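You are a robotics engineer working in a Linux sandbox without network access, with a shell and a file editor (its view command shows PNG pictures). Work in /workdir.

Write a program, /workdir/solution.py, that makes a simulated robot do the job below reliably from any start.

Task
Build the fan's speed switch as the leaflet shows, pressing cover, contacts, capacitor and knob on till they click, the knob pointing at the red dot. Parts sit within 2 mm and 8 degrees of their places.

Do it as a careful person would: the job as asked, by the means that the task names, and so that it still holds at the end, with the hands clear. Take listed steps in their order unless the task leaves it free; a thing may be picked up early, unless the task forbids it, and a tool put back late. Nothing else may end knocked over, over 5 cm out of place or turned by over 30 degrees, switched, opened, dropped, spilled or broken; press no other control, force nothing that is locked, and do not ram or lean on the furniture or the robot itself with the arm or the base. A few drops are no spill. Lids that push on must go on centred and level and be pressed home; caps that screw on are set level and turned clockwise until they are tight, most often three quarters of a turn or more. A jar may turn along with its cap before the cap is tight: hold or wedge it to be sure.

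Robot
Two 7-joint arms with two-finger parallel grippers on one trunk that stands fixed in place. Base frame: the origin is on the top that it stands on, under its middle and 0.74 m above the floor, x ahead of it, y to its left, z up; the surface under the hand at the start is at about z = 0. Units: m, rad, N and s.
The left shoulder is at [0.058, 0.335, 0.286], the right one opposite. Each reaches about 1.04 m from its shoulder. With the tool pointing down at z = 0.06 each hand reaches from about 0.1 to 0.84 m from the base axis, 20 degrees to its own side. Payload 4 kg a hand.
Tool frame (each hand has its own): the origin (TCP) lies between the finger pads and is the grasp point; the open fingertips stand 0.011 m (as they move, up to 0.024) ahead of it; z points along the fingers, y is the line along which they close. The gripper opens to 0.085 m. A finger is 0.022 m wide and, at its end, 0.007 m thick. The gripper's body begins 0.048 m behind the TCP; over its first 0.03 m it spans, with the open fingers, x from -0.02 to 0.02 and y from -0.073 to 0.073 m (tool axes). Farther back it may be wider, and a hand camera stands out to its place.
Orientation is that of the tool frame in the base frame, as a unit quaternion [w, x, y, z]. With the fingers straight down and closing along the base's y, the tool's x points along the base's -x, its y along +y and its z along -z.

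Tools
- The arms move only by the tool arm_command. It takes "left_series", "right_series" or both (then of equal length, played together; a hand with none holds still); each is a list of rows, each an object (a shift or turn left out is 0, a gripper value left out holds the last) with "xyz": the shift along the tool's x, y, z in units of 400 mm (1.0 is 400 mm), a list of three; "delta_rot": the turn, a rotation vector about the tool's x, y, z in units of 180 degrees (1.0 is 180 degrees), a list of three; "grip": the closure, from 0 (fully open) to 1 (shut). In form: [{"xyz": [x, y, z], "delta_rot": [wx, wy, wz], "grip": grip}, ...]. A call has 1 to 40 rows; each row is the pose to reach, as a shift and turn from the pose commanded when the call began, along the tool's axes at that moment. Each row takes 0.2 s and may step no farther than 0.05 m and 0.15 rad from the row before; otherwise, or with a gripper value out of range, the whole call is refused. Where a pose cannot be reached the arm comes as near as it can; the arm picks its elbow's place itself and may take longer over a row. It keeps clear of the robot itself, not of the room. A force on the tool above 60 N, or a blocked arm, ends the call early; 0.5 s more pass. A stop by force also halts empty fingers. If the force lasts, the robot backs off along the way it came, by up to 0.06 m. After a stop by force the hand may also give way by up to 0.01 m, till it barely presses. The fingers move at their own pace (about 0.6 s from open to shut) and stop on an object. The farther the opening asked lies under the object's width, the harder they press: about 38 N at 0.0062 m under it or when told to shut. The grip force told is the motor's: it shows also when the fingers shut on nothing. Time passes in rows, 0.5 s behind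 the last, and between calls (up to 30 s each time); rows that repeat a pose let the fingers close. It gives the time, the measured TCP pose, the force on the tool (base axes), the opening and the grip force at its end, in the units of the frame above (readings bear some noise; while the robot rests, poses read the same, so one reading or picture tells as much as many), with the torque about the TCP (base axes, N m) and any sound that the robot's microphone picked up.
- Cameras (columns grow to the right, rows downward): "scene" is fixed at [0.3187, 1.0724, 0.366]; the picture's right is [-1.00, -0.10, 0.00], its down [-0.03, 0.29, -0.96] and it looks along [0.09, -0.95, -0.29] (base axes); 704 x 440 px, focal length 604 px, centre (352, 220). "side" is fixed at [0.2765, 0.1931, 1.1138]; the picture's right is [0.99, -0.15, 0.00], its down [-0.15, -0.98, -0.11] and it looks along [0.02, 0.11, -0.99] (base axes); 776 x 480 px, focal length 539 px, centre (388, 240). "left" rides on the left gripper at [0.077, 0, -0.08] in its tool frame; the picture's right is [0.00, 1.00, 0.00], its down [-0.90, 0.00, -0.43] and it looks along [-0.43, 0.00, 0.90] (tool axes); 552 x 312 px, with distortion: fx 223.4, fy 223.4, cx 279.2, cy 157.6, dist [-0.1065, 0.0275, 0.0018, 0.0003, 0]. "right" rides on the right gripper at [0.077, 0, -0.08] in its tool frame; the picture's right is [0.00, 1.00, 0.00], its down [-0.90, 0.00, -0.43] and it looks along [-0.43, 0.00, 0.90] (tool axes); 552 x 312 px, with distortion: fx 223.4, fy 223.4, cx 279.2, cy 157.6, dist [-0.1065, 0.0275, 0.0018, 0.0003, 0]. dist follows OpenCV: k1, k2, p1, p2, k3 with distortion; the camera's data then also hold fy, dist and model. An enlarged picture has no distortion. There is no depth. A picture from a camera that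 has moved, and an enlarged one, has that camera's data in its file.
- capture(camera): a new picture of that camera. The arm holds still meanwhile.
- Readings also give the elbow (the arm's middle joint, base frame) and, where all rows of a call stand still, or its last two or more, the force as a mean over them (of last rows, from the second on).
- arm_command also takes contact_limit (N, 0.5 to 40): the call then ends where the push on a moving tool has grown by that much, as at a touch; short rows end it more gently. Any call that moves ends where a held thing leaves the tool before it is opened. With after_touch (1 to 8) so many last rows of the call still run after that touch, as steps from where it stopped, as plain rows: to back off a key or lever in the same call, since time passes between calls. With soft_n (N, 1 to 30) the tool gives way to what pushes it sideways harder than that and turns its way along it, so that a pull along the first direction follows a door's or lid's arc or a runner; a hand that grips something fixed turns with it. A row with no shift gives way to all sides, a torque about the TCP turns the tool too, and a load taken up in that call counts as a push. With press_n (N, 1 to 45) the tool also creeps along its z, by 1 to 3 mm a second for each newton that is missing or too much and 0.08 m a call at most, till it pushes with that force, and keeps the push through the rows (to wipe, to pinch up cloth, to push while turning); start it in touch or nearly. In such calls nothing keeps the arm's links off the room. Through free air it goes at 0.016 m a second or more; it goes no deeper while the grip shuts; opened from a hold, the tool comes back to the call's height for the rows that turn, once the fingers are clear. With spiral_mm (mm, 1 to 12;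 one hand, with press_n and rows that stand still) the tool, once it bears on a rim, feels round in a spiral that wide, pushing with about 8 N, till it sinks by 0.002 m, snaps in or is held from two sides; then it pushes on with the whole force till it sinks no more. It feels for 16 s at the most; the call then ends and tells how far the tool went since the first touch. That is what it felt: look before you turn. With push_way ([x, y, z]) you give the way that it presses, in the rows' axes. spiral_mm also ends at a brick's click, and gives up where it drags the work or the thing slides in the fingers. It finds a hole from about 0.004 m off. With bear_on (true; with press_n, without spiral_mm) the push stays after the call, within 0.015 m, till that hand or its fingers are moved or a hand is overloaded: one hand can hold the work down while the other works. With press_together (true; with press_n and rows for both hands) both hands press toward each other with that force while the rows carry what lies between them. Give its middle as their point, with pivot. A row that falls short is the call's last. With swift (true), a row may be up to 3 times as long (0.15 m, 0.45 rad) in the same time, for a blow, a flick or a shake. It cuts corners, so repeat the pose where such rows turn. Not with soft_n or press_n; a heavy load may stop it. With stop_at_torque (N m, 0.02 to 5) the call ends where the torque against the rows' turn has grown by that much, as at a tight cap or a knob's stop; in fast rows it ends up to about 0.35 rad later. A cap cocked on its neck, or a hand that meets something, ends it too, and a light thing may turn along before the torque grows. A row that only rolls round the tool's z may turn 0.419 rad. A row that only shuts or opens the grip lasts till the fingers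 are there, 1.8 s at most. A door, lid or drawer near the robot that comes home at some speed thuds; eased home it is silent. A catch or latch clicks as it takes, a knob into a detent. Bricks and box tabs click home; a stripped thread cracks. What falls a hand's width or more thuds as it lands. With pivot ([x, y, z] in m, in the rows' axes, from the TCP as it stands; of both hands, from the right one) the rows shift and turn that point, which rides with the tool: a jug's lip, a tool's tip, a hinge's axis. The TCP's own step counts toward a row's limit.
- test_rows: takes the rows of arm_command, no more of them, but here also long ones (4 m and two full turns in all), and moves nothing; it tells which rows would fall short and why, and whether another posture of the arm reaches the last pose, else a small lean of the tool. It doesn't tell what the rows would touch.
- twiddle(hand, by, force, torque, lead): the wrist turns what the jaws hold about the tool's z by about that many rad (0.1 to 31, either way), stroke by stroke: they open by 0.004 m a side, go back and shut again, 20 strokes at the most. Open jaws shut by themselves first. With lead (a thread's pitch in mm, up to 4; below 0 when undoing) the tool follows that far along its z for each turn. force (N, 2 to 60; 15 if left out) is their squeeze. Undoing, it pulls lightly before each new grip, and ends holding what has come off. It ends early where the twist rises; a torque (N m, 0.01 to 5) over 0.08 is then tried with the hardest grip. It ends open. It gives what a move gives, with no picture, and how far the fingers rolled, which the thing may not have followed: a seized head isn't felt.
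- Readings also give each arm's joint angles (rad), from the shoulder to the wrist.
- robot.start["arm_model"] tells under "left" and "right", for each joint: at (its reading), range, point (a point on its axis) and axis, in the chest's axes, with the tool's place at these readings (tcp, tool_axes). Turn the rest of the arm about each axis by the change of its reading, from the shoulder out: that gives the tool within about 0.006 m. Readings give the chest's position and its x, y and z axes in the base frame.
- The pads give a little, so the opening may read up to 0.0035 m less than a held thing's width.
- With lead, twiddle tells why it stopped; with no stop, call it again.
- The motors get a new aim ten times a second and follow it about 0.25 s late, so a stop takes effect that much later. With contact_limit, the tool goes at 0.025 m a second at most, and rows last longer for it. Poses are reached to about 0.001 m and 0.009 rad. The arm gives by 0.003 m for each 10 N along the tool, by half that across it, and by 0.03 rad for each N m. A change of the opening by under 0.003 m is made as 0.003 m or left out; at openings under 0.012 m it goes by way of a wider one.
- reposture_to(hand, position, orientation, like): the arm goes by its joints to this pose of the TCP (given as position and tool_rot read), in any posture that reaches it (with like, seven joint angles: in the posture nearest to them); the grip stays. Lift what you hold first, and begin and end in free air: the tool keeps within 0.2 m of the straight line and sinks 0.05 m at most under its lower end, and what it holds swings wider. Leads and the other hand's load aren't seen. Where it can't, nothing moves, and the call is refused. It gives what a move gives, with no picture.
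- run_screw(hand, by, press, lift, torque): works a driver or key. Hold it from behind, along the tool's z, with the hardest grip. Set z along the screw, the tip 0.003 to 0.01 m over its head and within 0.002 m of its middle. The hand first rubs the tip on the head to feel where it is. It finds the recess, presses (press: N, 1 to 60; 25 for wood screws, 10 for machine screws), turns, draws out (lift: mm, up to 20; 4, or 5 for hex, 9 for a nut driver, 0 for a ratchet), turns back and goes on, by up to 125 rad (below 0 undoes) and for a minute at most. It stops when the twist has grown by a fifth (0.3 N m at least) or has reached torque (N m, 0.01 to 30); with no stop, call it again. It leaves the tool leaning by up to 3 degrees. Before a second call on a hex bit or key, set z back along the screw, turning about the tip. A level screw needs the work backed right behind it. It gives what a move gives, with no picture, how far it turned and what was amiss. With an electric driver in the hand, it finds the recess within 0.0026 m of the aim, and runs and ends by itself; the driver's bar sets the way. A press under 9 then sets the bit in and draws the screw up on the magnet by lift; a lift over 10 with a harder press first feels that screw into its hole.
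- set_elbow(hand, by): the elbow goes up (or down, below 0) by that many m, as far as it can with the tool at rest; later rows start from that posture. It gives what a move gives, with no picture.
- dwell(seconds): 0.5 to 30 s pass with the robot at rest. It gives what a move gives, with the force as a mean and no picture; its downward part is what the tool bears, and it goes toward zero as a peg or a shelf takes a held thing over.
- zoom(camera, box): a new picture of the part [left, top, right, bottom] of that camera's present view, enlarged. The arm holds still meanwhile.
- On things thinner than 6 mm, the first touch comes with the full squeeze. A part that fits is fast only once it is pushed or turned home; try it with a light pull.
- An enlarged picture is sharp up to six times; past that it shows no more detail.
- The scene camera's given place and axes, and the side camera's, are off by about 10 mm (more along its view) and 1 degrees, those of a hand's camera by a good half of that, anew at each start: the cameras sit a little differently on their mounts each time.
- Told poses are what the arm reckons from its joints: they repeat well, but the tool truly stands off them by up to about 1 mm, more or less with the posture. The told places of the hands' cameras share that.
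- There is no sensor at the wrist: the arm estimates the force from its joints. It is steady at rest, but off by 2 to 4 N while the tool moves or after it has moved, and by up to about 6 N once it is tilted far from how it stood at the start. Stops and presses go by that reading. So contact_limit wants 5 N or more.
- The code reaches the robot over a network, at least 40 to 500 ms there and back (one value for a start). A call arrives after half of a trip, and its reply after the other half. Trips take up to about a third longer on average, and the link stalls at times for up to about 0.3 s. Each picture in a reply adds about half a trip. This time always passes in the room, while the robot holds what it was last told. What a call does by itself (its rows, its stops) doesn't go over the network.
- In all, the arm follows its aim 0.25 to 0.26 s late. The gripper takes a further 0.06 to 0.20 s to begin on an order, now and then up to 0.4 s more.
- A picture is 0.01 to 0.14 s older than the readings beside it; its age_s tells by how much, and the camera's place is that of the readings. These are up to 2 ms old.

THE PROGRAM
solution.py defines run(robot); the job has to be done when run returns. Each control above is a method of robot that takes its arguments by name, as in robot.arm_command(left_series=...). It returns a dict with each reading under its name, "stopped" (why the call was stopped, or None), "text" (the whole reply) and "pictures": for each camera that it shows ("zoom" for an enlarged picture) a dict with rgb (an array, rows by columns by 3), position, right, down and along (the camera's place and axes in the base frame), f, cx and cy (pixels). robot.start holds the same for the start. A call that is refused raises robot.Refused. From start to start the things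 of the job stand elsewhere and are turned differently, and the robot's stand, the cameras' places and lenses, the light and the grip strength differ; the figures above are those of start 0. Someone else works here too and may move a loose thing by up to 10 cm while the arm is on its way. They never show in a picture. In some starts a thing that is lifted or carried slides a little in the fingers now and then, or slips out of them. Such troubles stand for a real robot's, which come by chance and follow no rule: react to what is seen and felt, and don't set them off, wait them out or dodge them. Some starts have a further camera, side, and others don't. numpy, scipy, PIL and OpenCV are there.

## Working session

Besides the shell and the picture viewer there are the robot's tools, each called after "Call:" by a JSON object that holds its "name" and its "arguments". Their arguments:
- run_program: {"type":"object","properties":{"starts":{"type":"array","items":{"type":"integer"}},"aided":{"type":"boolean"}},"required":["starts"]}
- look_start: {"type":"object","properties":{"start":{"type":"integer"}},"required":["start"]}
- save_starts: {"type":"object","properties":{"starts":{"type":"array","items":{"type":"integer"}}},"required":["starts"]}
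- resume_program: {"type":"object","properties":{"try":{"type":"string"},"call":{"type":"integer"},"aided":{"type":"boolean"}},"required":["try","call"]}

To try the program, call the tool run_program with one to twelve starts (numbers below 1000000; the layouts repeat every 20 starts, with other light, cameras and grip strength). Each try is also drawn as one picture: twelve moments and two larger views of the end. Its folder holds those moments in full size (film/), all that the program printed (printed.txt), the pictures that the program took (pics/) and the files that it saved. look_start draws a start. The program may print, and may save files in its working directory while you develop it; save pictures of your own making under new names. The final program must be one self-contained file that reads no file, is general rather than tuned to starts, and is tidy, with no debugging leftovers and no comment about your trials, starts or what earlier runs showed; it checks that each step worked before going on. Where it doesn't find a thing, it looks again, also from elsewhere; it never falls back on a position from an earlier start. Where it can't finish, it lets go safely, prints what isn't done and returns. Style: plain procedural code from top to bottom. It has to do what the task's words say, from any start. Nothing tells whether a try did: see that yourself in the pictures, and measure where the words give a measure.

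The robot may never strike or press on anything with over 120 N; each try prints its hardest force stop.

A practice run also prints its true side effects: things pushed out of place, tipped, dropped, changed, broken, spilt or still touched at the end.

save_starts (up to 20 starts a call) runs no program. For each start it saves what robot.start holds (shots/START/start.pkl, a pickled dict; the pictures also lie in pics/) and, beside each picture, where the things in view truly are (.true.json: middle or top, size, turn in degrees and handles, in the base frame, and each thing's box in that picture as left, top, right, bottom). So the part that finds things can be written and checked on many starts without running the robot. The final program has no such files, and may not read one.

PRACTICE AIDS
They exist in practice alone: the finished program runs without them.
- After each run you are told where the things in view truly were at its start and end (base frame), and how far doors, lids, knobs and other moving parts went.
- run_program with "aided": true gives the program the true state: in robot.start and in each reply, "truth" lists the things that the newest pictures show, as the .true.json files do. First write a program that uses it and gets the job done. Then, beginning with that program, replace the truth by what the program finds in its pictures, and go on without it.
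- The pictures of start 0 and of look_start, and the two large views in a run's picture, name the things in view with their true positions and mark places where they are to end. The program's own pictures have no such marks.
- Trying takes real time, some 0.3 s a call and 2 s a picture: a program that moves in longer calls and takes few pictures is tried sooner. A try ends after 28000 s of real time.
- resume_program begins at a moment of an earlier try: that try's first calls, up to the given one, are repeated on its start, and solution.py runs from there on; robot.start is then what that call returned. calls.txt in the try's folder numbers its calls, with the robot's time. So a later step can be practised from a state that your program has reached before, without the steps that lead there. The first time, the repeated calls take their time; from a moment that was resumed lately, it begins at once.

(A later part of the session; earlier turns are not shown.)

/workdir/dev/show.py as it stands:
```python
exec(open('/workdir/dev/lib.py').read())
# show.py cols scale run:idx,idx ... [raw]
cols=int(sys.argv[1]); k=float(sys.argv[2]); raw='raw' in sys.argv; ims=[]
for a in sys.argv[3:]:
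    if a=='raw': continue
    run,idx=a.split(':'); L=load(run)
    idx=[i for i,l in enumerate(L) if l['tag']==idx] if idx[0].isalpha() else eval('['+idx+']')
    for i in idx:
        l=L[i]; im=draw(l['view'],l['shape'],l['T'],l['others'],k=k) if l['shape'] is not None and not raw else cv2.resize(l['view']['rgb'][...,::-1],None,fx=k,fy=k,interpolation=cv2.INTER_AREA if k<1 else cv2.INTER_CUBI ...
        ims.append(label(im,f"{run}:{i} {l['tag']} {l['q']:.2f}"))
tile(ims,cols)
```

```bash
cd /workdir; cat > dev/tr.sh <<'E'
#!/bin/bash
# tr.sh run [from] [to] : compact trace
f=$(ls -d /workdir/runs/$1*/ | head -1)trace.txt
if [ -n "$2" ]; then awk -v a="===== $2 " -v b="===== ${3:-$(($2+1))} " 'index($0,a)==1{p=1} index($0,b)==1{p=0} p' $f; else cat $f; fi | sed -E 's/ el \[[^]]*\] [0-9.]+ q7 [-0-9.]+//; s/ +/ /g; s/\[ /[/g; s/ \]/]/g; s/stopped in row ([0-9]+) \([a-z]+ hand\): the force on the tool changed by as much[^]]*/TOUCH row \1/; s/\{.contact_limit.: ([0-9]+)\}/cl\1/'
E
chmod +x dev/tr.sh; dev/tr.sh 017 | grep -n "=====\|TROUBLE\|dot\|real\|grip" ; dev/tr.sh 017 0 2 | cut -c1-200
```

```text
18: dot -90.0
19:===== 0 latch bar t 35.6
29: grip left cost 1.1 gap 14 lean [-0. -0.] rolls 1.06 1.21 4.0s
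58:===== 1 spring t 103.9
59: grip left cost 2.9 gap 24 lean [-0. 0.] rolls -0.04 1.05 0.8s
83:!!! TROUBLE set_in the spring does not go in
102:!!! TROUBLE set_in the spring does not go in
125:===== 2 spring t 182.9
126: grip left cost 3.0 gap 24 lean [-0. 0.] rolls -0.13 1.13 0.8s
154:===== 3 spring t 220.3
155: grip left cost 3.0 gap 24 lean [-0. 0.] rolls -0.21 1.22 0.8s
183:===== 4 spring t 255.2
184: grip left cost 3.1 gap 24 lean [-0. 0.] rolls 0.25 1.32 0.9s
212:===== 5 red key t 291.4
213: grip left cost 0.6 gap 37 lean [-0. 0.] rolls 1.02 1.05 0.8s
219:!!! TROUBLE sight_part the red key is not where it was
224: grip left cost 0.7 gap 37 lean [-0. -0.] rolls 1.19 1.05 2.0s
252:===== 6 white key t 344.3
253: grip left cost 0.6 gap 37 lean [0. -0.] rolls 0.88 1.13 0.6s
281:===== 7 yellow key t 378.1
282: grip left cost 0.7 gap 37 lean [-0. -0.] rolls 1.09 1.22 0.5s
309:===== 8 blue key t 409.7
310: grip left cost 0.7 gap 37 lean [-0. -0.] rolls 0.94 1.32 0.7s
338:===== 9 cover t 443.8
339: grip left cost 2.7 gap 69 lean [-0. 0.] rolls 1.83 1.19 0.7s
362:!!! TROUBLE sight_foot the fan foot is not where it was
373:!!! TROUBLE sight_foot the fan foot is not where it was
382:!!! TROUBLE sight_foot the fan foot is not where it was
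393:!!! TROUBLE sight_foot the fan foot is not where it was
420:===== 10 contact t 542.0
421: grip left cost 0.3 gap 24 lean [-0. -0.] rolls 0.56 -0.37 0.8s
456:===== 11 contact t 589.4
457: grip left cost 2.7 gap 24 lean [-0. -0.] rolls 0.38 -0.29 0.9s
490:===== 12 contact t 633.0
491: grip left cost 2.6 gap 24 lean [0. -0.] rolls 0.18 -0.21 1.2s
523:===== 13 capacitor t 674.4
524: grip left cost 0.9 gap 32 lean [-0. 0.] rolls 1.76 1.13 1.0s
549:!!! TROUBLE set_in the capacitor does not go in
568:!!! TROUBLE set_in the capacitor does not go in
587:!!! TROUBLE set_in the capacitor does not go in
606:!!! TROUBLE set_in the capacitor does not go in
625:!!! TROUBLE set_in the capacitor does not go in
644:!!! TROUBLE set_in the capacitor does not go in
646:!!! TROUBLE do_step the capacitor could not be set in
647:real 1766 s
===== 0 latch bar t 35.6
 send l go_over 9 gap 0.0850 to [530.7 345.7 170.] err [-0.3 0.3 1.] F [-1.2, -1.7, -1.3] op 0.0851 t 40.0
 send l go_over 3 to [565.7 345.7 170.] err [-0.1 0. -0.4] F [-0.6, -2.4, -0.2] op 0.0851 t 42.6
 mosaic#5 [565.7 375.7 4.2]
 parts [('blue key', [569.4, 396.4, 4.2], 62, np.float64(0.84)), ('red key', [548.8, 357.7, 4.2], 62, np.float64(0.81)), ('yellow key', [528.0, 319.1, 4.2], 62, np.float64(0.75)), ('white key', [590.0
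 send l go_over 9 gap 0.0850 to [366. 164.7 169.9] err [0.2 -1.2 0.2] F [0.5, -0.5, 0.2] op 0.0851 t 53.7
 send l go_over 8 gap 0.0850 to [191.3 6.3 170.] err [-0.3 -0.2 -0.6] F [-0.1, -1.1, 0.4] op 0.0851 t 56.2
 send l go_over 3 to [226.3 1.3 170.] err [1. 0.2 -0.6] F [-2.4, -0.7, -2.1] op 0.0851 t 58.8
 mosaic#6 [226.3 31.3 4.2]
 parts [('cover', [265.3, -16.8, 4.0], -135, np.float64(0.91)), ('contact', [132.1, 36.7, 4.2], 46, np.float64(0.8)), ('contact', [171.6, 76.5, 4.2], 46, np.float64(0.75)), ('knob', [180.8, 5.2, 4.2],
 grip left cost 1.1 gap 14 lean [-0. -0.] rolls 1.06 1.21 4.0s
 send l pick_up 12 gap 0.0144 to [412.7 163. 136.6] err [0.3 0.9 -0.3] F [-2.7, -1.7, -1.1] op 0.014 t 71.1
 send l pick_up 11 gap 0.0144 to [617.2 340.5 100.] err [0.2 0.1 -0.4] F [0.3, -3.1, -0.6] op 0.014 t 74.2
 locate#7 sight_part latch bar q 0.63 d [-4.8 3.6 -0. 0. 0. 4.4] 0.1s
 send l pick_up 2 to [622.7 343.1 89.9] err [-0.2 0.1 -0.5] F [-0.7, -0.3, 0.7] op 0.014 t 76.2
 send l feel_down 13 cl10 to [622.7 343.1 34.5] err [0.1 0. -0.4] F [-1.0, -2.9, 0.8] op 0.014 t 79.7
 locate#8 sight_part latch bar q 0.74 d [-0.5 -0.2 -0. 0. 0. -1.7] 0.1s
 send l pick_up 3 gap 0.0000 to [622.7 343.1 34.5] err [0.2 -0.1 -0.1] F [-0.6, -2.6, 0.9] op 0.0024 t 82.3
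 send l set_in 8 to [557.8 318.7 105.1] err [-0.2 -0.3 0.1] F [0.5, -1.6, -3.4] op 0.0024 t 84.8
 send l set_in 8 to [330.6 233.4 105.1] err [-0.1 0.3 -0.5] F [1.0, -1.3, -0.7] op 0.0024 t 87.4
 locate#9 sight_held latch bar q 0.66 d [1.2 -0.3 -0. -0. 0. 0.6] 0.0s
 locate#10 sight_held latch bar q 0.72 d [-1. 0. -7.8 -0.2 287.4 -0.6] 0.1s
 hold [-1.2 -0.3 0.] [0. 0. -0.6]
 locate#11 sight_foot FITTINGS q 0.80 d [0.1 0. -0.5 0.3 0.2 0.2] 0.1s
 send l set_in 2 to [331.5 234.1 105.] err [-0.1 -0.4 -0.4] F [0.5, -1.7, -0.4] op 0.0024 t 90.1
 send l feel_down 10 cl10 to [331.5 234.1 62.4] err [0.3 0.4 -0.2] F [0.4, -1.2, 0.1] op 0.0024 t 93.0
 locate#12 sight_held latch bar q 0.74 d [0.2 -0.1 0. 0. 0.1 -0.4] 0.0s
 locate#13 sight_held latch bar q 0.74 d [-3.2 -0.1 -3.8 0.5 322.5 0.6] 0.1s
 hold [-0.2 -0.1 -0.] [-0. 0.1 0.4]
 locate#14 sight_foot FITTINGS q 0.78 d [0.2 -0.3 -0.2 0.5 0.8 -0.3] 0.1s
 send l set_in 2 to [331.4 234.1 62.4] err [0.4 0.3 -0.1] F [0.3, -1.2, 0.0] op 0.0024 t 95.7
 send l feel_down 2 cl10 to [331.4 234.1 59.3] err [0.2 0.3 -0.1] F [-1.1, -0.3, 0.0] op 0.0024 t 97.1
 send l feel_down 4 cl10 to [331.4 234.1 53.6] err [0. 0.2 0.7] F [-1.6, -1.4, 2.2] op 0.0024 t 98.8
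 out [-0.2 -0.1 1. 0. 0.1 2.] False
 out [-0.2 -0.1 1. 0. 0.1 2.] False
 send l set_in 3 gap 0.0084 to [331.4 234.1 53.6] err [0. -0. -0.4] F [-1.5, -1.0, 0.4] op 0.008 t 100.3
 send l set_in 5 to [331.4 234.1 79.3] err [-0.2 -0.2 0.2] F [-1.0, -1.6, -3.0] op 0.008 t 102.2
 send l lift_clear 4 to [331.3 234.1 100.] err [0.3 0.2 0.] F [0.1, -2.4, -1.9] op 0.008 t 103.9
 locate#15 sits_right latch bar q 0.68 d [-0.5 0.2 -0. -2.2 1.5 5.5] 0.1s
===== 1 spring t 103.9
 grip left cost 2.9 gap 24 lean [-0. 0.] rolls -0.04 1.05 0.8s
 send l pick_up 8 gap 0.0240 to [473.4 348.1 100.] err [-0.1 0.1 0.3] F [-1.6, -0.6, -2.6] op 0.0241 t 107.7
 locate#16 sight_part spring q 0.68 d [-0.3 -0.6 -0. 0. -0. 58.7] 0.1s
 send l pick_up 2 to [473.7 348.7 90.] err [0.1 0.3 0.1] F [-1.1, -1.4, 0.7] op 0.0241 t 109.7
 send l feel_down 13 cl10 to [473.7 348.7 32.7] err [-0.1 -0.2 -0.1] F [-2.3, -2.1, 1.8] op 0.0241 t 113.2
 locate#17 sight_part spring q 0.61 d [0. -0.3 -0. -0. 0. -26.4] 0.1s
 send l pick_up 3 gap 0.0000 to [473.7 348.7 32.7] err [0.2 -0.2 0.1] F [-2.3, -2.0, 1.7] op 0.0129 t 115.9
 send l set_in 13 to [337.4 278.9 102.6] err [0.1 0.2 -0.1] F [1.7, -3.2, -1.1] op 0.0129 t 119.4
 locate#18 sight_held spring q 0.57 d [1.2 0.1 -0. 0.3 -0.2 -0.] 0.1s
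 locate#19 sight_held spring q 0.67 d [-0.7 0.1 -3.7 -0. 385.8 0.] 0.1s
 hold [-3.3 0.1 3.3] [0. 65.8 -0.]
 locate#20 sight_foot FITTINGS q 0.76 d [-0.2 0.3 0.1 0.5 0.5 -0.1] 0.1s
 send l set_in 2 to [341.2 283. 102.6] err [0.3 -0.4 -0.1] F [-0.9, -1.3, -1.0] op 0.0129 t 122.3
 send l feel_down 5 cl10 to [341.2 283. 85.9] err [-0.2 0. -0.1] F [0.4, -0.3, 0.0] op 0.0129 t 124.2
 locate#21 sight_held spring q 0.62 d [-0.6 0. -0. 0.5 0.9 0.] 0.0s
 locate#22 sight_held spring q 0.68 d [-3.8 0. -0.7 0.2 282. -0.] 0.1s
 hold [0.6 0. -0.] [-0.5 0.9 -0.]
 locate#23 sight_foot FITTINGS q 0.78 d [0. 0.1 0. 0.6 0.3 -0.4] 0.1s
 send l set_in 2 to [340.9 282.5 85.9] err [0.2 -0.4 -0.] F [-0.8, -0.1, 1.3] op 0.0129 t 127.0
 send l feel_down 2 cl10 to [340.9 282.5 83.] err [0.1 -0.6 -0.2] F [-0.5, -1.1, 0.8] op 0.0129 t 128.3
 send l feel_down 13 cl10 to [340.9 282.5 55.3] err [0.4 -0.1 22.1] F [-0.6, -2.3, 1.8] op 0.0129 ["TOUCH row 5] t 130.3
 out [-0.3 0.4 22.4 -0.4 3.2 4.1] False
 send l set_in 5 {'press_n': 12, 'spiral_mm': 2} to [340.9 282.5 77.4] err [-0.7 -1.8 -7.4] F [-0.1, 0.0, -0.3] op 0.0123 ['the left tool went since the first touch: [-0.001, -0.0014, -0.0075]', 'stop
 out [1.2 0.4 14.9 -5.7 19.1 -11.3] False
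!!! TROUBLE set_in the spring does not go in
 send l lift_clear 5 to [340.2 280.7 105.9] err [-0.3 0. 0.] F [0.0, -1.0, -2.8] op 0.0123 t 139.2
 send l set_in 4 to [340.9 282.5 105.9] err [1.1 0.2 0.3] F [-1.4, -3.0, 0.1] op 0.0123 t 141.0
 locate#24 sight_held spring q 0.50 d [1.5 -0. 0.1 0.2 -0. 0.] 0.0s
 locate#25 sight_held spring q 0.63 d [-4.3 -0.2 6. 0.4 23.8 -0.1] 0.1s
 hold [1.9 -0.2 -6.2] [-0.5 -296.2 0.]
 locate#26 sight_foot FITTINGS q 0.76 d [-0.1 0. -0.1 0.3 0.5 1.3] 0.1s
 send l set_in 4 to [334.7 274.9 106.1] err [0.3 -0.3 -0.3] F [-1.5, -2.4, -1.6] op 0.0123 t 144.2
 send l feel_down 7 cl10 to [334.7 274.9 79.4] err [-0.2 0.1 -0.1] F [-0.6, -3.0, 0.1] op 0.0123 t 146.5
 locate#27 sight_held spring q 0.65 d [0. 0. -0.1 0.2 -0.5 0.] 0.0s
 locate#28 sight_held spring q 0.63 d [-1.8 -0. 0.6 0.5 310.6 -0.5] 0.1s
 hold [-0.1 0. 0.] [-0.2 -0.5 -0.1]
 locate#29 sight_foot FITTINGS q 0.76 d [-0.2 -0.1 0. 0.3 0.4 -1.3] 0.1s
 send l set_in 2 to [334.9 275.1 79.4] err [-0.3 -0.3 0.1] F [-0.6, -3.0, 0.2] op 0.0123 t 149.3
 send l feel_down 2 cl10 to [334.9 275.1 76.5] err [-0.1 -0.4 0.1] F [-1.2, -1.7, 0.7] op 0.0123 t 150.7
 send l feel_down 13 cl10 to [334.9 275.1 48.8] err [-0.1 -0.4 27.8] F [-0.8, -3.6, -0.5] op 0.0123 ["TOUCH row 3] t 152.2
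 out [0.4 0.2 28.1 -1.1 -1.4 4.] False
 send l set_in 5 {'press_n': 12, 'spiral_mm': 2} to [334.9 275.1 76.6] err [0.2 0.3 -24.9] F [-0.7, -2.0, 1.4] op 0.0123 ['the left tool went since the first touch: [0.0002, 0.0004, -0.0246]', 'stoppe
 out [-0.5 -0.2 3.3 -6. 7.5 2.8] False
!!! TROUBLE set_in the spring does not go in
 send l lift_clear 6 to [335.1 275.4 100.] err [-0.1 0.4 0.8] F [0.9, -1.0, -1.6] op 0.0123 t 158.6
 send l set_in 2 to [334.9 275.1 100.] err [0. -0.6 -0.5] F [0.2, -0.9, -1.2] op 0.0123 t 159.9
 locate#30 sight_held spring q 0.61 d [0.1 -0. -0.1 0.2 -1.5 0.] 0.0s
 locate#31 sight_held spring q 0.65 d [-1.8 -0. 0.9 -0. 295.2 -0.3] 0.1s
 hold [-0.1 -0. 0.] [-0.1 -1.5 -0.]
 locate#32 sight_foot FITTINGS q 0.78 d [-0.1 0.1 -0.2 0.3 0.5 0.3] 0.1s
 send l set_in 2 to [335. 275.2 99.8] err [-0. -0.7 -0.2] F [0.2, -0.9, -1.2] op 0.0123 t 162.7
 send l feel_down 6 cl10 to [335. 275.2 79.4] err [0.3 0.6 -0.4] F [-1.0, -1.1, 1.6] op 0.0123 t 164.8
 locate#33 sight_held spring q 0.60 d [0. 0. -0. 0.2 -1.2 0.] 0.0s
 locate#34 sight_held spring q 0.68 d [-0.3 0.1 -2.9 0.5 224.4 -0.4] 0.1s
 hold [-3.1 0.1 2.] [-0.5 -95.6 -0.]
 locate#35 sight_foot FITTINGS q 0.75 d [0. 0.1 0.2 0.4 0.3 -0.8] 0.1s
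 send l set_in 2 to [335.1 275.1 79.4] err [0.3 0.4 -0.2] F [-0.2, -1.3, -2.6] op 0.0123 t 167.6
 send l feel_down 2 cl10 to [335.1 275.1 78.9] err [0.4 0.2 -0.6] F [-0.8, -2.8, -1.1] op 0.0123 t 168.9
 send l feel_down 13 cl10 to [335.1 275.1 51.2] err [0.7 -0.1 26.1] F [-1.8, -2.1, 1.5] op 0.0123 ["TOUCH row 3] t 170.3
 out [-0.4 0.5 26.4 -5.6 -1.1 -4.1] False
 send l set_in 5 {'press_n': 12, 'spiral_mm': 2} to [335.1 275.1 77.3] err [-0.5 -0.1 -26.2] F [-0.4, -3.6, -1.1] op 0.0123 ['the left tool went since the first touch: [-0.0007, -0.0001, -0.0256]', 's
 out [0.5 -0.2 0.2 1.9 -4.6 -3.5] False
 send l set_in 3 gap 0.0163 to [334.6 275. 51.1] err [0. 0. 0.] F [-0.8, -3.3, 0.2] op 0.0161 t 179.2
 send l set_in 5 to [334.6 275. 76.5] err [0. -0.4 0.] F [-2.4, -1.5, -2.8] op 0.0161 t 181.2
 send l lift_clear 4 to [334.6 274.6 100.] err [0.3 0.4 0.5] F [-0.8, -2.8, -3.2] op 0.0161 t 182.9
 locate#36 sits_right spring q 0.73 d [-1. 0.1 0.8 13.7 8.4 -1.9] 0.1s
```

```bash
cd /workdir; ls runs/017_start20/pics | wc -l; head -30 runs/017_start20/calls.txt; python dev/show.py 3 0.9 017:7,8,9,16,17,18,19,21,24,25,27,33; cp dev/m.png dev/m2.png; python dev/show.py 3 0.9 017:17,18,24,27,33,36 raw
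```

```text
362
1 2.1 s arm_command
2 4.3 s arm_command
3 6.6 s arm_command
4 8.0 s set_elbow
5 11.6 s arm_command
6 12.1 s test_rows
7 13.8 s arm_command
8 14.2 s capture
9 14.9 s zoom
10 16.4 s test_rows
11 18.3 s arm_command
12 18.7 s zoom
13 19.7 s test_rows
14 23.3 s arm_command
15 23.7 s zoom
16 24.7 s test_rows
17 28.3 s arm_command
18 28.7 s zoom
19 29.7 s test_rows
20 33.2 s arm_command
21 35.6 s set_elbow
22 36.0 s zoom
23 37.0 s test_rows
24 40.0 s arm_command
25 40.4 s capture
26 41.1 s test_rows
27 42.6 s arm_command
28 43.1 s zoom
29 43.7 s zoom
30 44.3 s zoom
```

View /workdir/dev/m2.png

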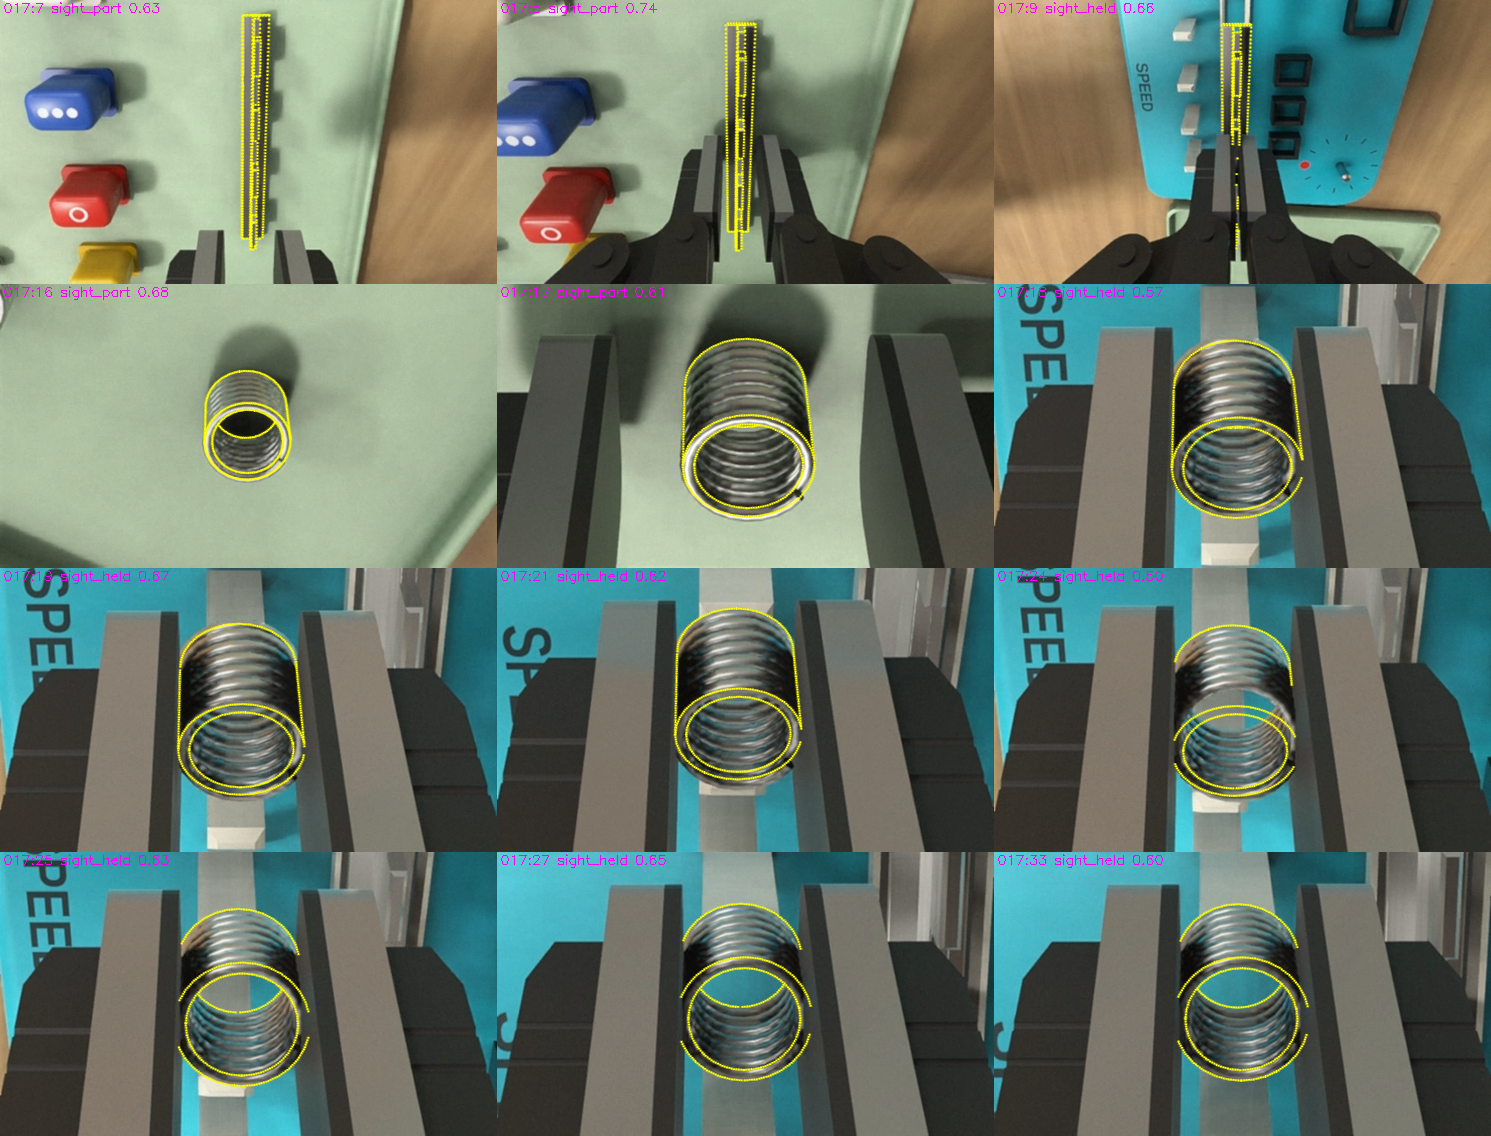

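View /workdir/dev/m.png

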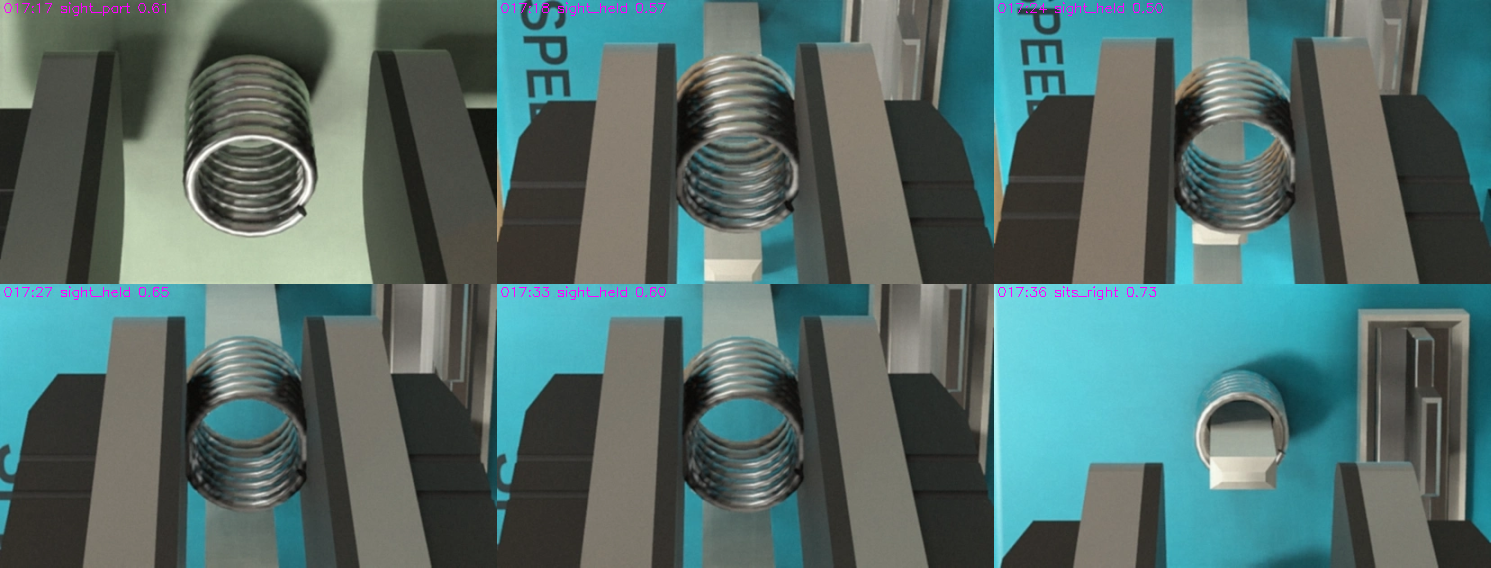

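```bash
cd /workdir; dev/tr.sh 017 2 9 | grep "hold\|out \|spiral\|sits\|=====\|TOUCH\|parts\|sight_part" | cut -c1-170; dev/tr.sh 017 9 11 | cut -c1-220
```

```text
===== 2 spring t 182.9
 locate#37 sight_part spring q 0.69 d [-0.7 -0.5 -0. -0. -0. 24.1] 0.1s
 locate#38 sight_part spring q 0.63 d [0.3 -0.4 0.1 -0. 0. -57.3] 0.1s
 hold [-2.8 0.1 3.1] [0. 61.4 -0.]
 hold [0.6 0.1 -0.] [0.1 0.6 -0.]
 send l feel_down 13 cl10 to [323.5 262.1 55.1] err [0.1 -0.7 22.2] F [0.2, -1.0, 0.2] op 0.0129 ["TOUCH row 6] t 209.9
 out [0.5 0.3 22.5 -6.3 1. -1.6] False
 send l set_in 5 {'press_n': 12, 'spiral_mm': 2} to [323.5 262.1 77.3] err [-1.1 -1.9 -24.5] F [-1.3, -1.1, 0.8] op 0.0129 ['the left tool went since the first touch: [-0
 out [2.2 0.4 -2. -0.2 0.3 4.9] False
 locate#45 sits_right spring q 0.77 d [-0.6 0.3 0.3 11.2 -9.8 -7.3] 0.1s
===== 3 spring t 220.3
 locate#46 sight_part spring q 0.69 d [-0.6 -1.1 -0. 0. -0. -31.3] 0.1s
 locate#47 sight_part spring q 0.60 d [-0.1 -0.3 0.1 -0. 0. -31.2] 0.1s
 hold [-1. 0. -0.] [-0. -0.3 0.]
 hold [0.2 0.2 -0.] [-0.2 0.5 0.]
 out [0.2 0.3 0.3 3.8 -1.4 -3.3] False
 out [0.2 0.3 0.3 3.8 -1.4 -3.3] False
 locate#54 sits_right spring q 0.74 d [-0.7 0. 0.3 15.8 -14.2 -9.3] 0.1s
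===== 4 spring t 255.2
 locate#55 sight_part spring q 0.72 d [-0.9 -1.4 -0.1 0. -0. -1.9] 0.1s
 locate#56 sight_part spring q 0.61 d [0.3 -0.1 -0. 0. -0. -30.5] 0.1s
 hold [-0.2 -0. 0.] [0.1 -1.3 0.]
 hold [-0.7 0. 0.] [0.3 -0.2 -0.]
 out [-0.2 0.3 0.8 -0.4 -1.6 -1.5] False
 out [-0.2 0.3 0.8 -0.4 -1.6 -1.5] False
 locate#63 sits_right spring q 0.73 d [-1.1 0.5 0.3 13.2 -9.2 -5.3] 0.1s
===== 5 red key t 291.4
 locate#64 sight_part red key q 0.76 d [-0.6 -0.3 -0.1 0.1 0. 6.8] 0.1s
 locate#65 sight_part red key q 0.10 d [-0.1 -2.4 0. 0. -0. -8.7] 0.1s
!!! TROUBLE sight_part the red key is not where it was
 parts [('blue key', [569.8, 396.8, 4.2], 61, np.float64(0.85)), ('white key', [590.5, 435.6, 4.2], 62, np.float64(0.82)), ('red key', [617.5, 335.6, 4.1], 69, np.float64
 locate#67 sight_part red key q 0.76 d [0.4 -0.2 -0.1 0.1 0. -3.7] 0.1s
 locate#68 sight_part red key q 0.69 d [-0.2 -0.2 0.2 0.1 0.1 2.1] 0.1s
 hold [-1.7 -0.1 1.7] [-0.3 22.6 0.]
 hold [-0. 0. 0.] [-0.5 0.2 0.4]
 out [1.3 -0.1 0.4 2.5 -2.2 -4.9] False
 out [1.3 -0.1 0.4 2.5 -2.2 -4.9] False
 locate#75 sits_right red key q 0.79 d [-0.4 -0.2 0.2 3.4 11.5 3.4] 0.1s
===== 6 white key t 344.3
 locate#76 sight_part white key q 0.61 d [-0.3 0.3 0. 0.1 0.1 3.2] 0.1s
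 locate#77 sight_part white key q 0.66 d [0.3 0. -0.2 0. -0. 0.3] 0.1s
 hold [-1.6 -0.1 1.8] [-0.1 37.5 0.3]
 hold [0. 0. -0.] [-0.4 -0. 0.2]
 out [1.2 -0.4 0.4 -1.8 -1.1 0.6] False
 out [1.2 -0.4 0.4 -1.8 -1.1 0.6] False
 locate#84 sits_right white key q 0.75 d [-0.5 -0.6 0.4 4.3 3.7 1.3] 0.1s
===== 7 yellow key t 378.1
 locate#85 sight_part yellow key q 0.70 d [0.7 -0.7 0. 0. 0.1 11.8] 0.1s
 locate#86 sight_part yellow key q 0.66 d [-0.1 -0.3 -0.2 0.1 -0. 1.9] 0.1s
 hold [-1.4 -0.1 1.3] [0. 26.7 -0.2]
 hold [0. 0. 0.] [0.1 0.1 -0.4]
 out [1.1 0. 0.7 -0.2 -1.8 2.4] False
 out [1.1 0. 0.7 -0.2 -1.8 2.4] False
 locate#93 sits_right yellow key q 0.72 d [-0.4 -0.5 0.2 1. 8.1 2.8] 0.1s
===== 8 blue key t 409.7
 locate#94 sight_part blue key q 0.73 d [-0.1 -0.1 -0.1 0.1 0. 12.9] 0.1s
 locate#95 sight_part blue key q 0.69 d [0.2 -0.1 -0. 0.1 0.1 -1.] 0.1s
 hold [-1.3 -0.1 1.6] [-0.6 23.6 0.4]
 hold [0. 0. -0.] [-0.2 0.4 0.1]
 out [1. -0.1 0.2 -2.8 -3. -2.1] False
 out [1. -0.1 0.2 -2.8 -3. -2.1] False
 locate#102 sits_right blue key q 0.77 d [-0.9 -0.2 -0.4 2. 20.4 1.4] 0.1s
===== 9 cover t 443.8
 grip left cost 2.7 gap 69 lean [-0. 0.] rolls 1.83 1.19 0.7s
 send l pick_up 8 gap 0.0690 to [265.3 -16.8 100.] err [0.1 -0.2 0.2] F [-0.5, 0.0, -1.9] op 0.0689 t 447.5
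 locate#103 sight_part cover q 0.94 d [0. -0. -0.3 0. 0.1 0.8] 0.1s
 send l pick_up 2 to [265.3 -16.8 90.] err [0.5 0.1 -0.5] F [-0.9, -1.8, 0.2] op 0.0689 t 449.5
 send l feel_down 13 cl10 to [265.3 -16.8 32.9] err [-0.1 -0. -0.2] F [-0.5, -2.5, 0.1] op 0.0689 t 453.1
 locate#104 sight_part cover q 0.91 d [0.4 -0.1 -0.3 0. 0.3 0.5] 0.1s
 send l pick_up 3 gap 0.0000 to [265.3 -16.8 32.9] err [-0. -0.1 0.1] F [-0.1, -1.9, -0.4] op 0.057 t 455.7
 send l set_in 8 to [278.6 48.5 104.3] err [0.3 -0.1 -0.1] F [-0.2, -2.2, -0.6] op 0.057 t 458.2
 send l set_in 7 to [318.6 244.4 104.3] err [-0.6 0.2 -0.2] F [-1.3, -2.6, -1.3] op 0.057 t 460.5
 locate#105 sight_held cover q 0.87 d [0.4 -0.1 0. -0.1 2.1 0.2] 0.0s
 locate#106 sight_held cover q 0.87 d [-4.2 -0.1 0.6 0.1 323.9 0.2] 0.1s
 hold [-0.4 -0.1 -0.] [0.1 2.1 -0.2]
 locate#107 sight_foot FITTINGS q 0.90 d [-2.1 -2.5 -0.3 -0. 0.2 -2.6] 0.1s
 send l set_in 2 to [318.5 248. 104.2] err [0.2 0.1 -0.2] F [-1.4, -2.1, -1.7] op 0.057 t 463.4
 send l feel_down 3 cl10 to [318.5 248. 95.8] err [-0.5 0.1 -0.3] F [1.0, -2.2, -0.6] op 0.057 t 464.9
 locate#108 sight_held cover q 0.86 d [-0. 0. 0. -0. 0.3 -0.] 0.0s
 locate#109 sight_held cover q 0.87 d [-4.7 0. 0.6 0.1 321.2 -0.1] 0.1s
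 hold [0. 0. -0.] [0. 0.3 0.]
 locate#110 sight_foot FITTINGS q 0.47 d [2.1 -0.2 -0.2 0. -0. 0.9] 0.1s
 send l go_over 6 to [346. 253.4 170.] err [0.3 -0.2 0.2] F [0.7, -1.6, -0.5] op 0.057 t 468.9
 locate#111 search_foot FOOT q 0.22 d [-31.9 0.7 0.6 -0.6 -4.6 2588.7] 0.9s
 send l go_over 4 to [285.2 305.4 170.] err [-0.1 -0.5 -0.3] F [1.6, -3.0, -1.5] op 0.057 t 473.2
 locate#112 search_foot FOOT q 0.65 d [-42.9 3.3 2.5 -13.9 20.1 -2292.5] 0.8s
!!! TROUBLE sight_foot the fan foot is not where it was
 send l lift_clear 2 to [285.2 305.3 170.] err [0. -0.5 -0.4] F [1.5, -3.0, -1.5] op 0.057 t 476.7
 send l set_in 4 to [319.9 248.3 104.4] err [-0.6 -0.3 -0.1] F [0.6, -0.7, -1.0] op 0.057 t 478.5
 locate#113 sight_held cover q 0.86 d [-0. 0. 0. 0.1 0.1 0.4] 0.0s
 locate#114 sight_held cover q 0.86 d [-4.6 0. 0.5 0.1 320.5 0.4] 0.1s
 hold [0. 0. -0.] [-0.1 0.1 -0.4]
 locate#115 sight_foot FITTINGS q 0.19 d [5.8 -0.3 0.1 0. -0.3 6.7] 0.1s
 send l go_over 6 to [347.1 253.3 170.] err [0.1 0.3 0.3] F [-1.3, -2.2, -2.2] op 0.057 t 482.5
 locate#116 search_foot FOOT q 0.23 d [-32.8 1.5 1.2 -0.8 -4.3 2586.5] 0.9s
 send l go_over 4 to [287. 306.2 170.] err [0.3 -0.2 -0.1] F [-1.8, -3.3, -1.4] op 0.057 t 487.0
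 locate#117 search_foot FOOT q 0.63 d [-42.6 2.9 1.8 -17.2 17.7 -2294.1] 0.8s
!!! TROUBLE sight_foot the fan foot is not where it was
 send l lift_clear 2 to [287. 306.2 170.] err [0.2 0.1 -0.1] F [-0.7, -2.8, -2.3] op 0.057 t 490.3
 send l set_in 4 to [320.2 247.9 104.3] err [-0.6 -0.4 -0.] F [0.6, -2.1, -0.9] op 0.057 t 492.0
 locate#118 sight_held cover q 0.86 d [0. -0. 0. -0. 0.2 0.4] 0.0s
 locate#119 sight_held cover q 0.86 d [-4.6 -0. 0.6 0.3 320.7 0.4] 0.1s
 hold [-0. -0. -0.] [0. 0.2 -0.4]
 locate#120 sight_foot FITTINGS q 0.16 d [5.5 -0.3 -0. -0. 0.1 -1.8] 0.1s
 send l go_over 6 to [347.4 252.9 170.] err [0.3 0.1 0.2] F [-1.0, -2.3, -0.5] op 0.057 t 496.1
 locate#121 search_foot FOOT q 0.65 d [-42.3 -37.2 -0.3 -0.3 -9. -2271.6] 0.8s
!!! TROUBLE sight_foot the fan foot is not where it was
 send l lift_clear 2 to [347.4 252.9 170.] err [0.2 -0.1 0.1] F [-0.9, -2.4, -0.5] op 0.057 t 499.6
 send l set_in 4 to [319.9 247.2 104.3] err [0.4 0.4 0.1] F [0.2, -1.2, -0.1] op 0.057 t 501.3
 locate#122 sight_held cover q 0.86 d [0. 0. 0. 0. 0. 0.4] 0.0s
 locate#123 sight_held cover q 0.86 d [-4.6 0. 0.5 0.4 320.1 0.4] 0.1s
 hold [-0. 0. -0.] [-0. 0. -0.4]
 locate#124 sight_foot FITTINGS q 0.27 d [6.5 -0.6 -0.2 -0.1 0.1 1.] 0.1s
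 send l go_over 6 to [347.7 252.8 170.] err [-0.6 0.8 0.3] F [-0.6, -2.0, -3.3] op 0.057 t 505.4
 locate#125 search_foot FOOT q 0.23 d [-24. -4.1 -2.2 -2. -2. 2581.] 0.8s
 send l go_over 4 to [286.5 304.4 170.] err [-0.1 -0.1 0.] F [0.7, -2.9, -1.6] op 0.057 t 509.8
 locate#126 search_foot FOOT q 0.66 d [-42.5 0.4 -0.4 -6.5 16.6 -2284.2] 0.7s
!!! TROUBLE sight_foot the fan foot is not where it was
 send l lift_clear 2 to [286.5 304.4 170.] err [0.2 -0.3 -0.1] F [0.8, -2.8, -1.6] op 0.057 t 513.2
 send l set_in 4 to [320.1 245.1 104.5] err [-0.5 -0.1 -0.2] F [1.1, -0.5, -2.1] op 0.057 t 514.9
 locate#127 sight_held cover q 0.86 d [0. -0. 0. -0.1 0.1 0.3] 0.0s
 locate#128 sight_held cover q 0.86 d [-4.6 0. 0.5 0.6 320.4 0.3] 0.1s
 hold [-0. -0. -0.] [0.1 0.1 -0.3]
 locate#129 sight_foot FITTINGS q 0.78 d [0.6 -0.5 -0.4 -0.1 0. 7.4] 0.1s
 send l set_in 2 to [319.2 244.8 104.5] err [0.3 0.2 -0.2] F [-1.0, -2.3, -0.6] op 0.057 t 517.6
 send l feel_down 3 cl10 to [319.2 244.8 95.8] err [0.1 0.2 -0.3] F [2.0, -1.6, 2.0] op 0.057 t 519.2
 locate#130 sight_held cover q 0.87 d [-0. 0. 0. 0. 0.1 0.3] 0.0s
 locate#131 sight_held cover q 0.86 d [-4.6 0. 0.5 0.7 320.6 0.3] 0.1s
 hold [0. 0. -0.] [-0. 0.1 -0.3]
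 locate#132 sight_foot FITTINGS q 0.74 d [0.2 0.3 -0.2 -0.3 0.1 0.7] 0.1s
 send l set_in 2 to [319.3 244.5 95.8] err [0.1 0.3 -0.1] F [1.9, -1.6, 1.9] op 0.057 t 521.9
 send l feel_down 2 cl10 to [319.3 244.5 92.6] err [0.5 -0.2 0.6] F [-0.9, -0.8, -0.1] op 0.057 t 523.3
 send l feel_down 17 cl10 to [319.3 244.5 52.9] err [-0.1 -0.4 1.] F [0.2, 0.1, 4.2] op 0.057 t 527.6
 out [0.3 0.3 1.3 4.4 3. 1.3] False
 out [0.3 0.3 1.3 4.4 3. 1.3] False
 send l set_in 3 gap 0.0630 to [319.3 244.5 52.9] err [-0.1 -0.3 -0.1] F [1.2, -3.1, 1.4] op 0.0626 t 529.3
 send l set_in 5 to [319.3 244.5 83.4] err [0. 0. -0.1] F [1.2, -1.1, -1.0] op 0.0626 t 531.2
 send l press_home 3 gap 0.0470 to [319.3 244.5 83.4] err [0.2 -0.1 -0.1] F [1.2, -1.2, -1.1] op 0.0469 t 533.0
 send l press_home 2 to [318.7 243.9 75.] err [-0.2 -0.3 -0.2] F [1.0, -1.1, 1.5] op 0.0469 t 534.3
 send l feel_down 7 cl7 to [318.7 243.9 62.] err [-0.3 -0.6 4.2] F [0.9, -0.2, 1.1] op 0.0469 ["TOUCH row 7] t 536.7
 send l press_home 5 {'press_n': 15} to [318.7 243.9 66.2] err [-0.4 -0.8 -1.3] F [-1.8, 0.3, 14.4] op 0.0476 ['heard: snap'] t 538.6
 send l press_home 5 to [318.7 243.9 85.] err [0.1 0.4 -0.7] F [-1.0, -1.9, -2.6] op 0.0469 t 540.5
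 send l lift_clear 3 to [318.8 244.3 100.] err [-0.4 -0.3 0.2] F [-1.4, -2.0, -1.9] op 0.0469 t 542.0
 locate#133 sits_right cover q 0.91 d [-0.3 -0.2 0.4 6.3 2.5 -0.6] 0.1s
===== 10 contact t 542.0
 grip left cost 0.3 gap 24 lean [-0. -0.] rolls 0.56 -0.37 0.8s
 send l pick_up 8 gap 0.0240 to [226.3 130.6 100.] err [-0.1 0.2 0.1] F [0.5, 0.5, -0.8] op 0.0234 t 545.7
 send l pick_up 7 gap 0.0240 to [132.1 36.7 100.] err [-0.3 -0.3 0.8] F [0.5, -0.9, 1.2] op 0.0234 t 548.1
 locate#134 sight_part contact q 0.78 d [-0.6 -0.3 0. 0. -0. -7.8] 0.1s
 send l pick_up 2 to [132.3 37.4 90.2] err [0. 0.4 0.6] F [1.1, -3.0, 1.3] op 0.0234 t 550.2
 send l feel_down 12 cl10 to [132.3 37.4 38.7] err [0.4 -0.1 0.6] F [0.6, -1.5, 0.8] op 0.0234 t 553.5
 locate#135 sight_part contact q 0.78 d [0.1 -0.1 -0. -0.1 -0. 0.1] 0.1s
 send l pick_up 3 gap 0.0000 to [132.3 37.4 38.7] err [0.4 -0.1 0.7] F [0.0, -2.2, 0.2] op 0.0119 t 556.2
 send l set_in 8 to [183.8 78.5 110.1] err [0.3 0.6 0.8] F [-0.5, -1.6, -2.2] op 0.0119 t 558.7
 send l set_in 8 to [364. 222.4 110.1] err [0.1 0.6 -0.] F [-0.5, -2.6, -0.6] op 0.0119 t 561.2
 locate#136 sight_held contact q 0.54 d [0.3 0.1 -0. -0. 0.4 0.5] 0.0s
 locate#137 sight_held contact q 0.60 d [0.3 4.6 -0.7 331.2 0.8 0.5] 0.1s
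 hold [0.1 0.3 0.] [0.4 -0. -0.5]
 locate#138 sight_foot FITTINGS q 0.80 d [0.1 -0.2 0.2 0.1 -0.2 1.] 0.1s
 send l set_in 2 to [363.9 222.8 110.1] err [0. -0.1 0.1] F [-0.4, -2.6, -0.6] op 0.0119 t 563.9
 send l feel_down 9 cl10 to [363.9 222.8 70.8] err [0.1 -0.6 0.2] F [-1.5, -1.6, 0.1] op 0.0119 t 566.6
 locate#139 sight_held contact q 0.54 d [-0.1 -0. -0. -0.3 0. 0.7] 0.0s
 locate#140 sight_held contact q 0.60 d [0.2 4.1 -3. 388.2 0.6 0.3] 0.1s
 hold [-0. -0.1 0.] [0. -0.3 -0.7]
 locate#141 sight_foot FITTINGS q 0.80 d [-0.2 -0.2 -0.1 -0. -0.1 0.] 0.1s
 send l set_in 2 to [363.8 223. 70.8] err [0.3 -0.8 0.3] F [-1.5, -1.7, 0.2] op 0.0119 t 569.5
 send l feel_down 2 cl10 to [363.8 223. 67.7] err [-0.2 -0.6 0.] F [-0.4, -1.8, 1.3] op 0.0119 t 570.8
 send l feel_down 5 cl10 to [363.8 223. 59.] err [-1. -0.8 1.5] F [-2.6, -3.5, 5.0] op 0.0119 t 572.7
 out [1.4 -0.2 1.8 1.1 -3.4 -1.3] False
 out [1.4 -0.2 1.8 1.1 -3.4 -1.3] False
 send l set_in 3 gap 0.0151 to [363.8 223. 59.] err [-1. -0.7 1.5] F [-0.3, -1.9, 0.0] op 0.0147 t 574.8
 send l set_in 5 to [363.8 223. 87.5] err [-0.2 -0. 0.2] F [0.1, -1.4, -0.9] op 0.0147 t 576.7
 send l press_home 3 gap 0.0000 to [363.8 223. 87.6] err [-0.3 -0. -0.1] F [0.1, -1.4, -0.7] op 0.0 t 578.6
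 send l press_home 2 to [363.4 223. 81.8] err [0.1 -0. 0.1] F [0.8, -1.2, 0.7] op 0.0 t 580.0
 send l feel_down 7 cl7 to [363.4 223. 68.8] err [0.1 -0.3 4.6] F [-0.6, -1.2, 1.1] op 0.0 ["TOUCH row 6] t 582.0
 send l press_home 5 {'press_n': 15} to [363.4 223. 73.4] err [1.2 -0.2 -0.4] F [-1.8, -1.3, 15.2] op 0.0 t 584.0
 send l press_home 5 {'press_n': 25} to [364.6 222.8 68.1] err [-0.5 -0.3 3.8] F [-2.5, -1.0, 24.0] op 0.0 ['heard: snap'] t 585.9
 send l press_home 5 to [363.4 223. 91.8] err [-0.3 0.2 -2.] F [-0.5, -3.3, -3.1] op 0.0 t 587.8
 send l lift_clear 3 to [363.1 223.2 100.] err [-0.2 0. 0.1] F [-0.3, -1.3, -2.0] op 0.0 t 589.4
 locate#142 sits_right contact q 0.77 d [0.2 -0.2 0.5 -7.3 -5.2 2.] 0.1s
```

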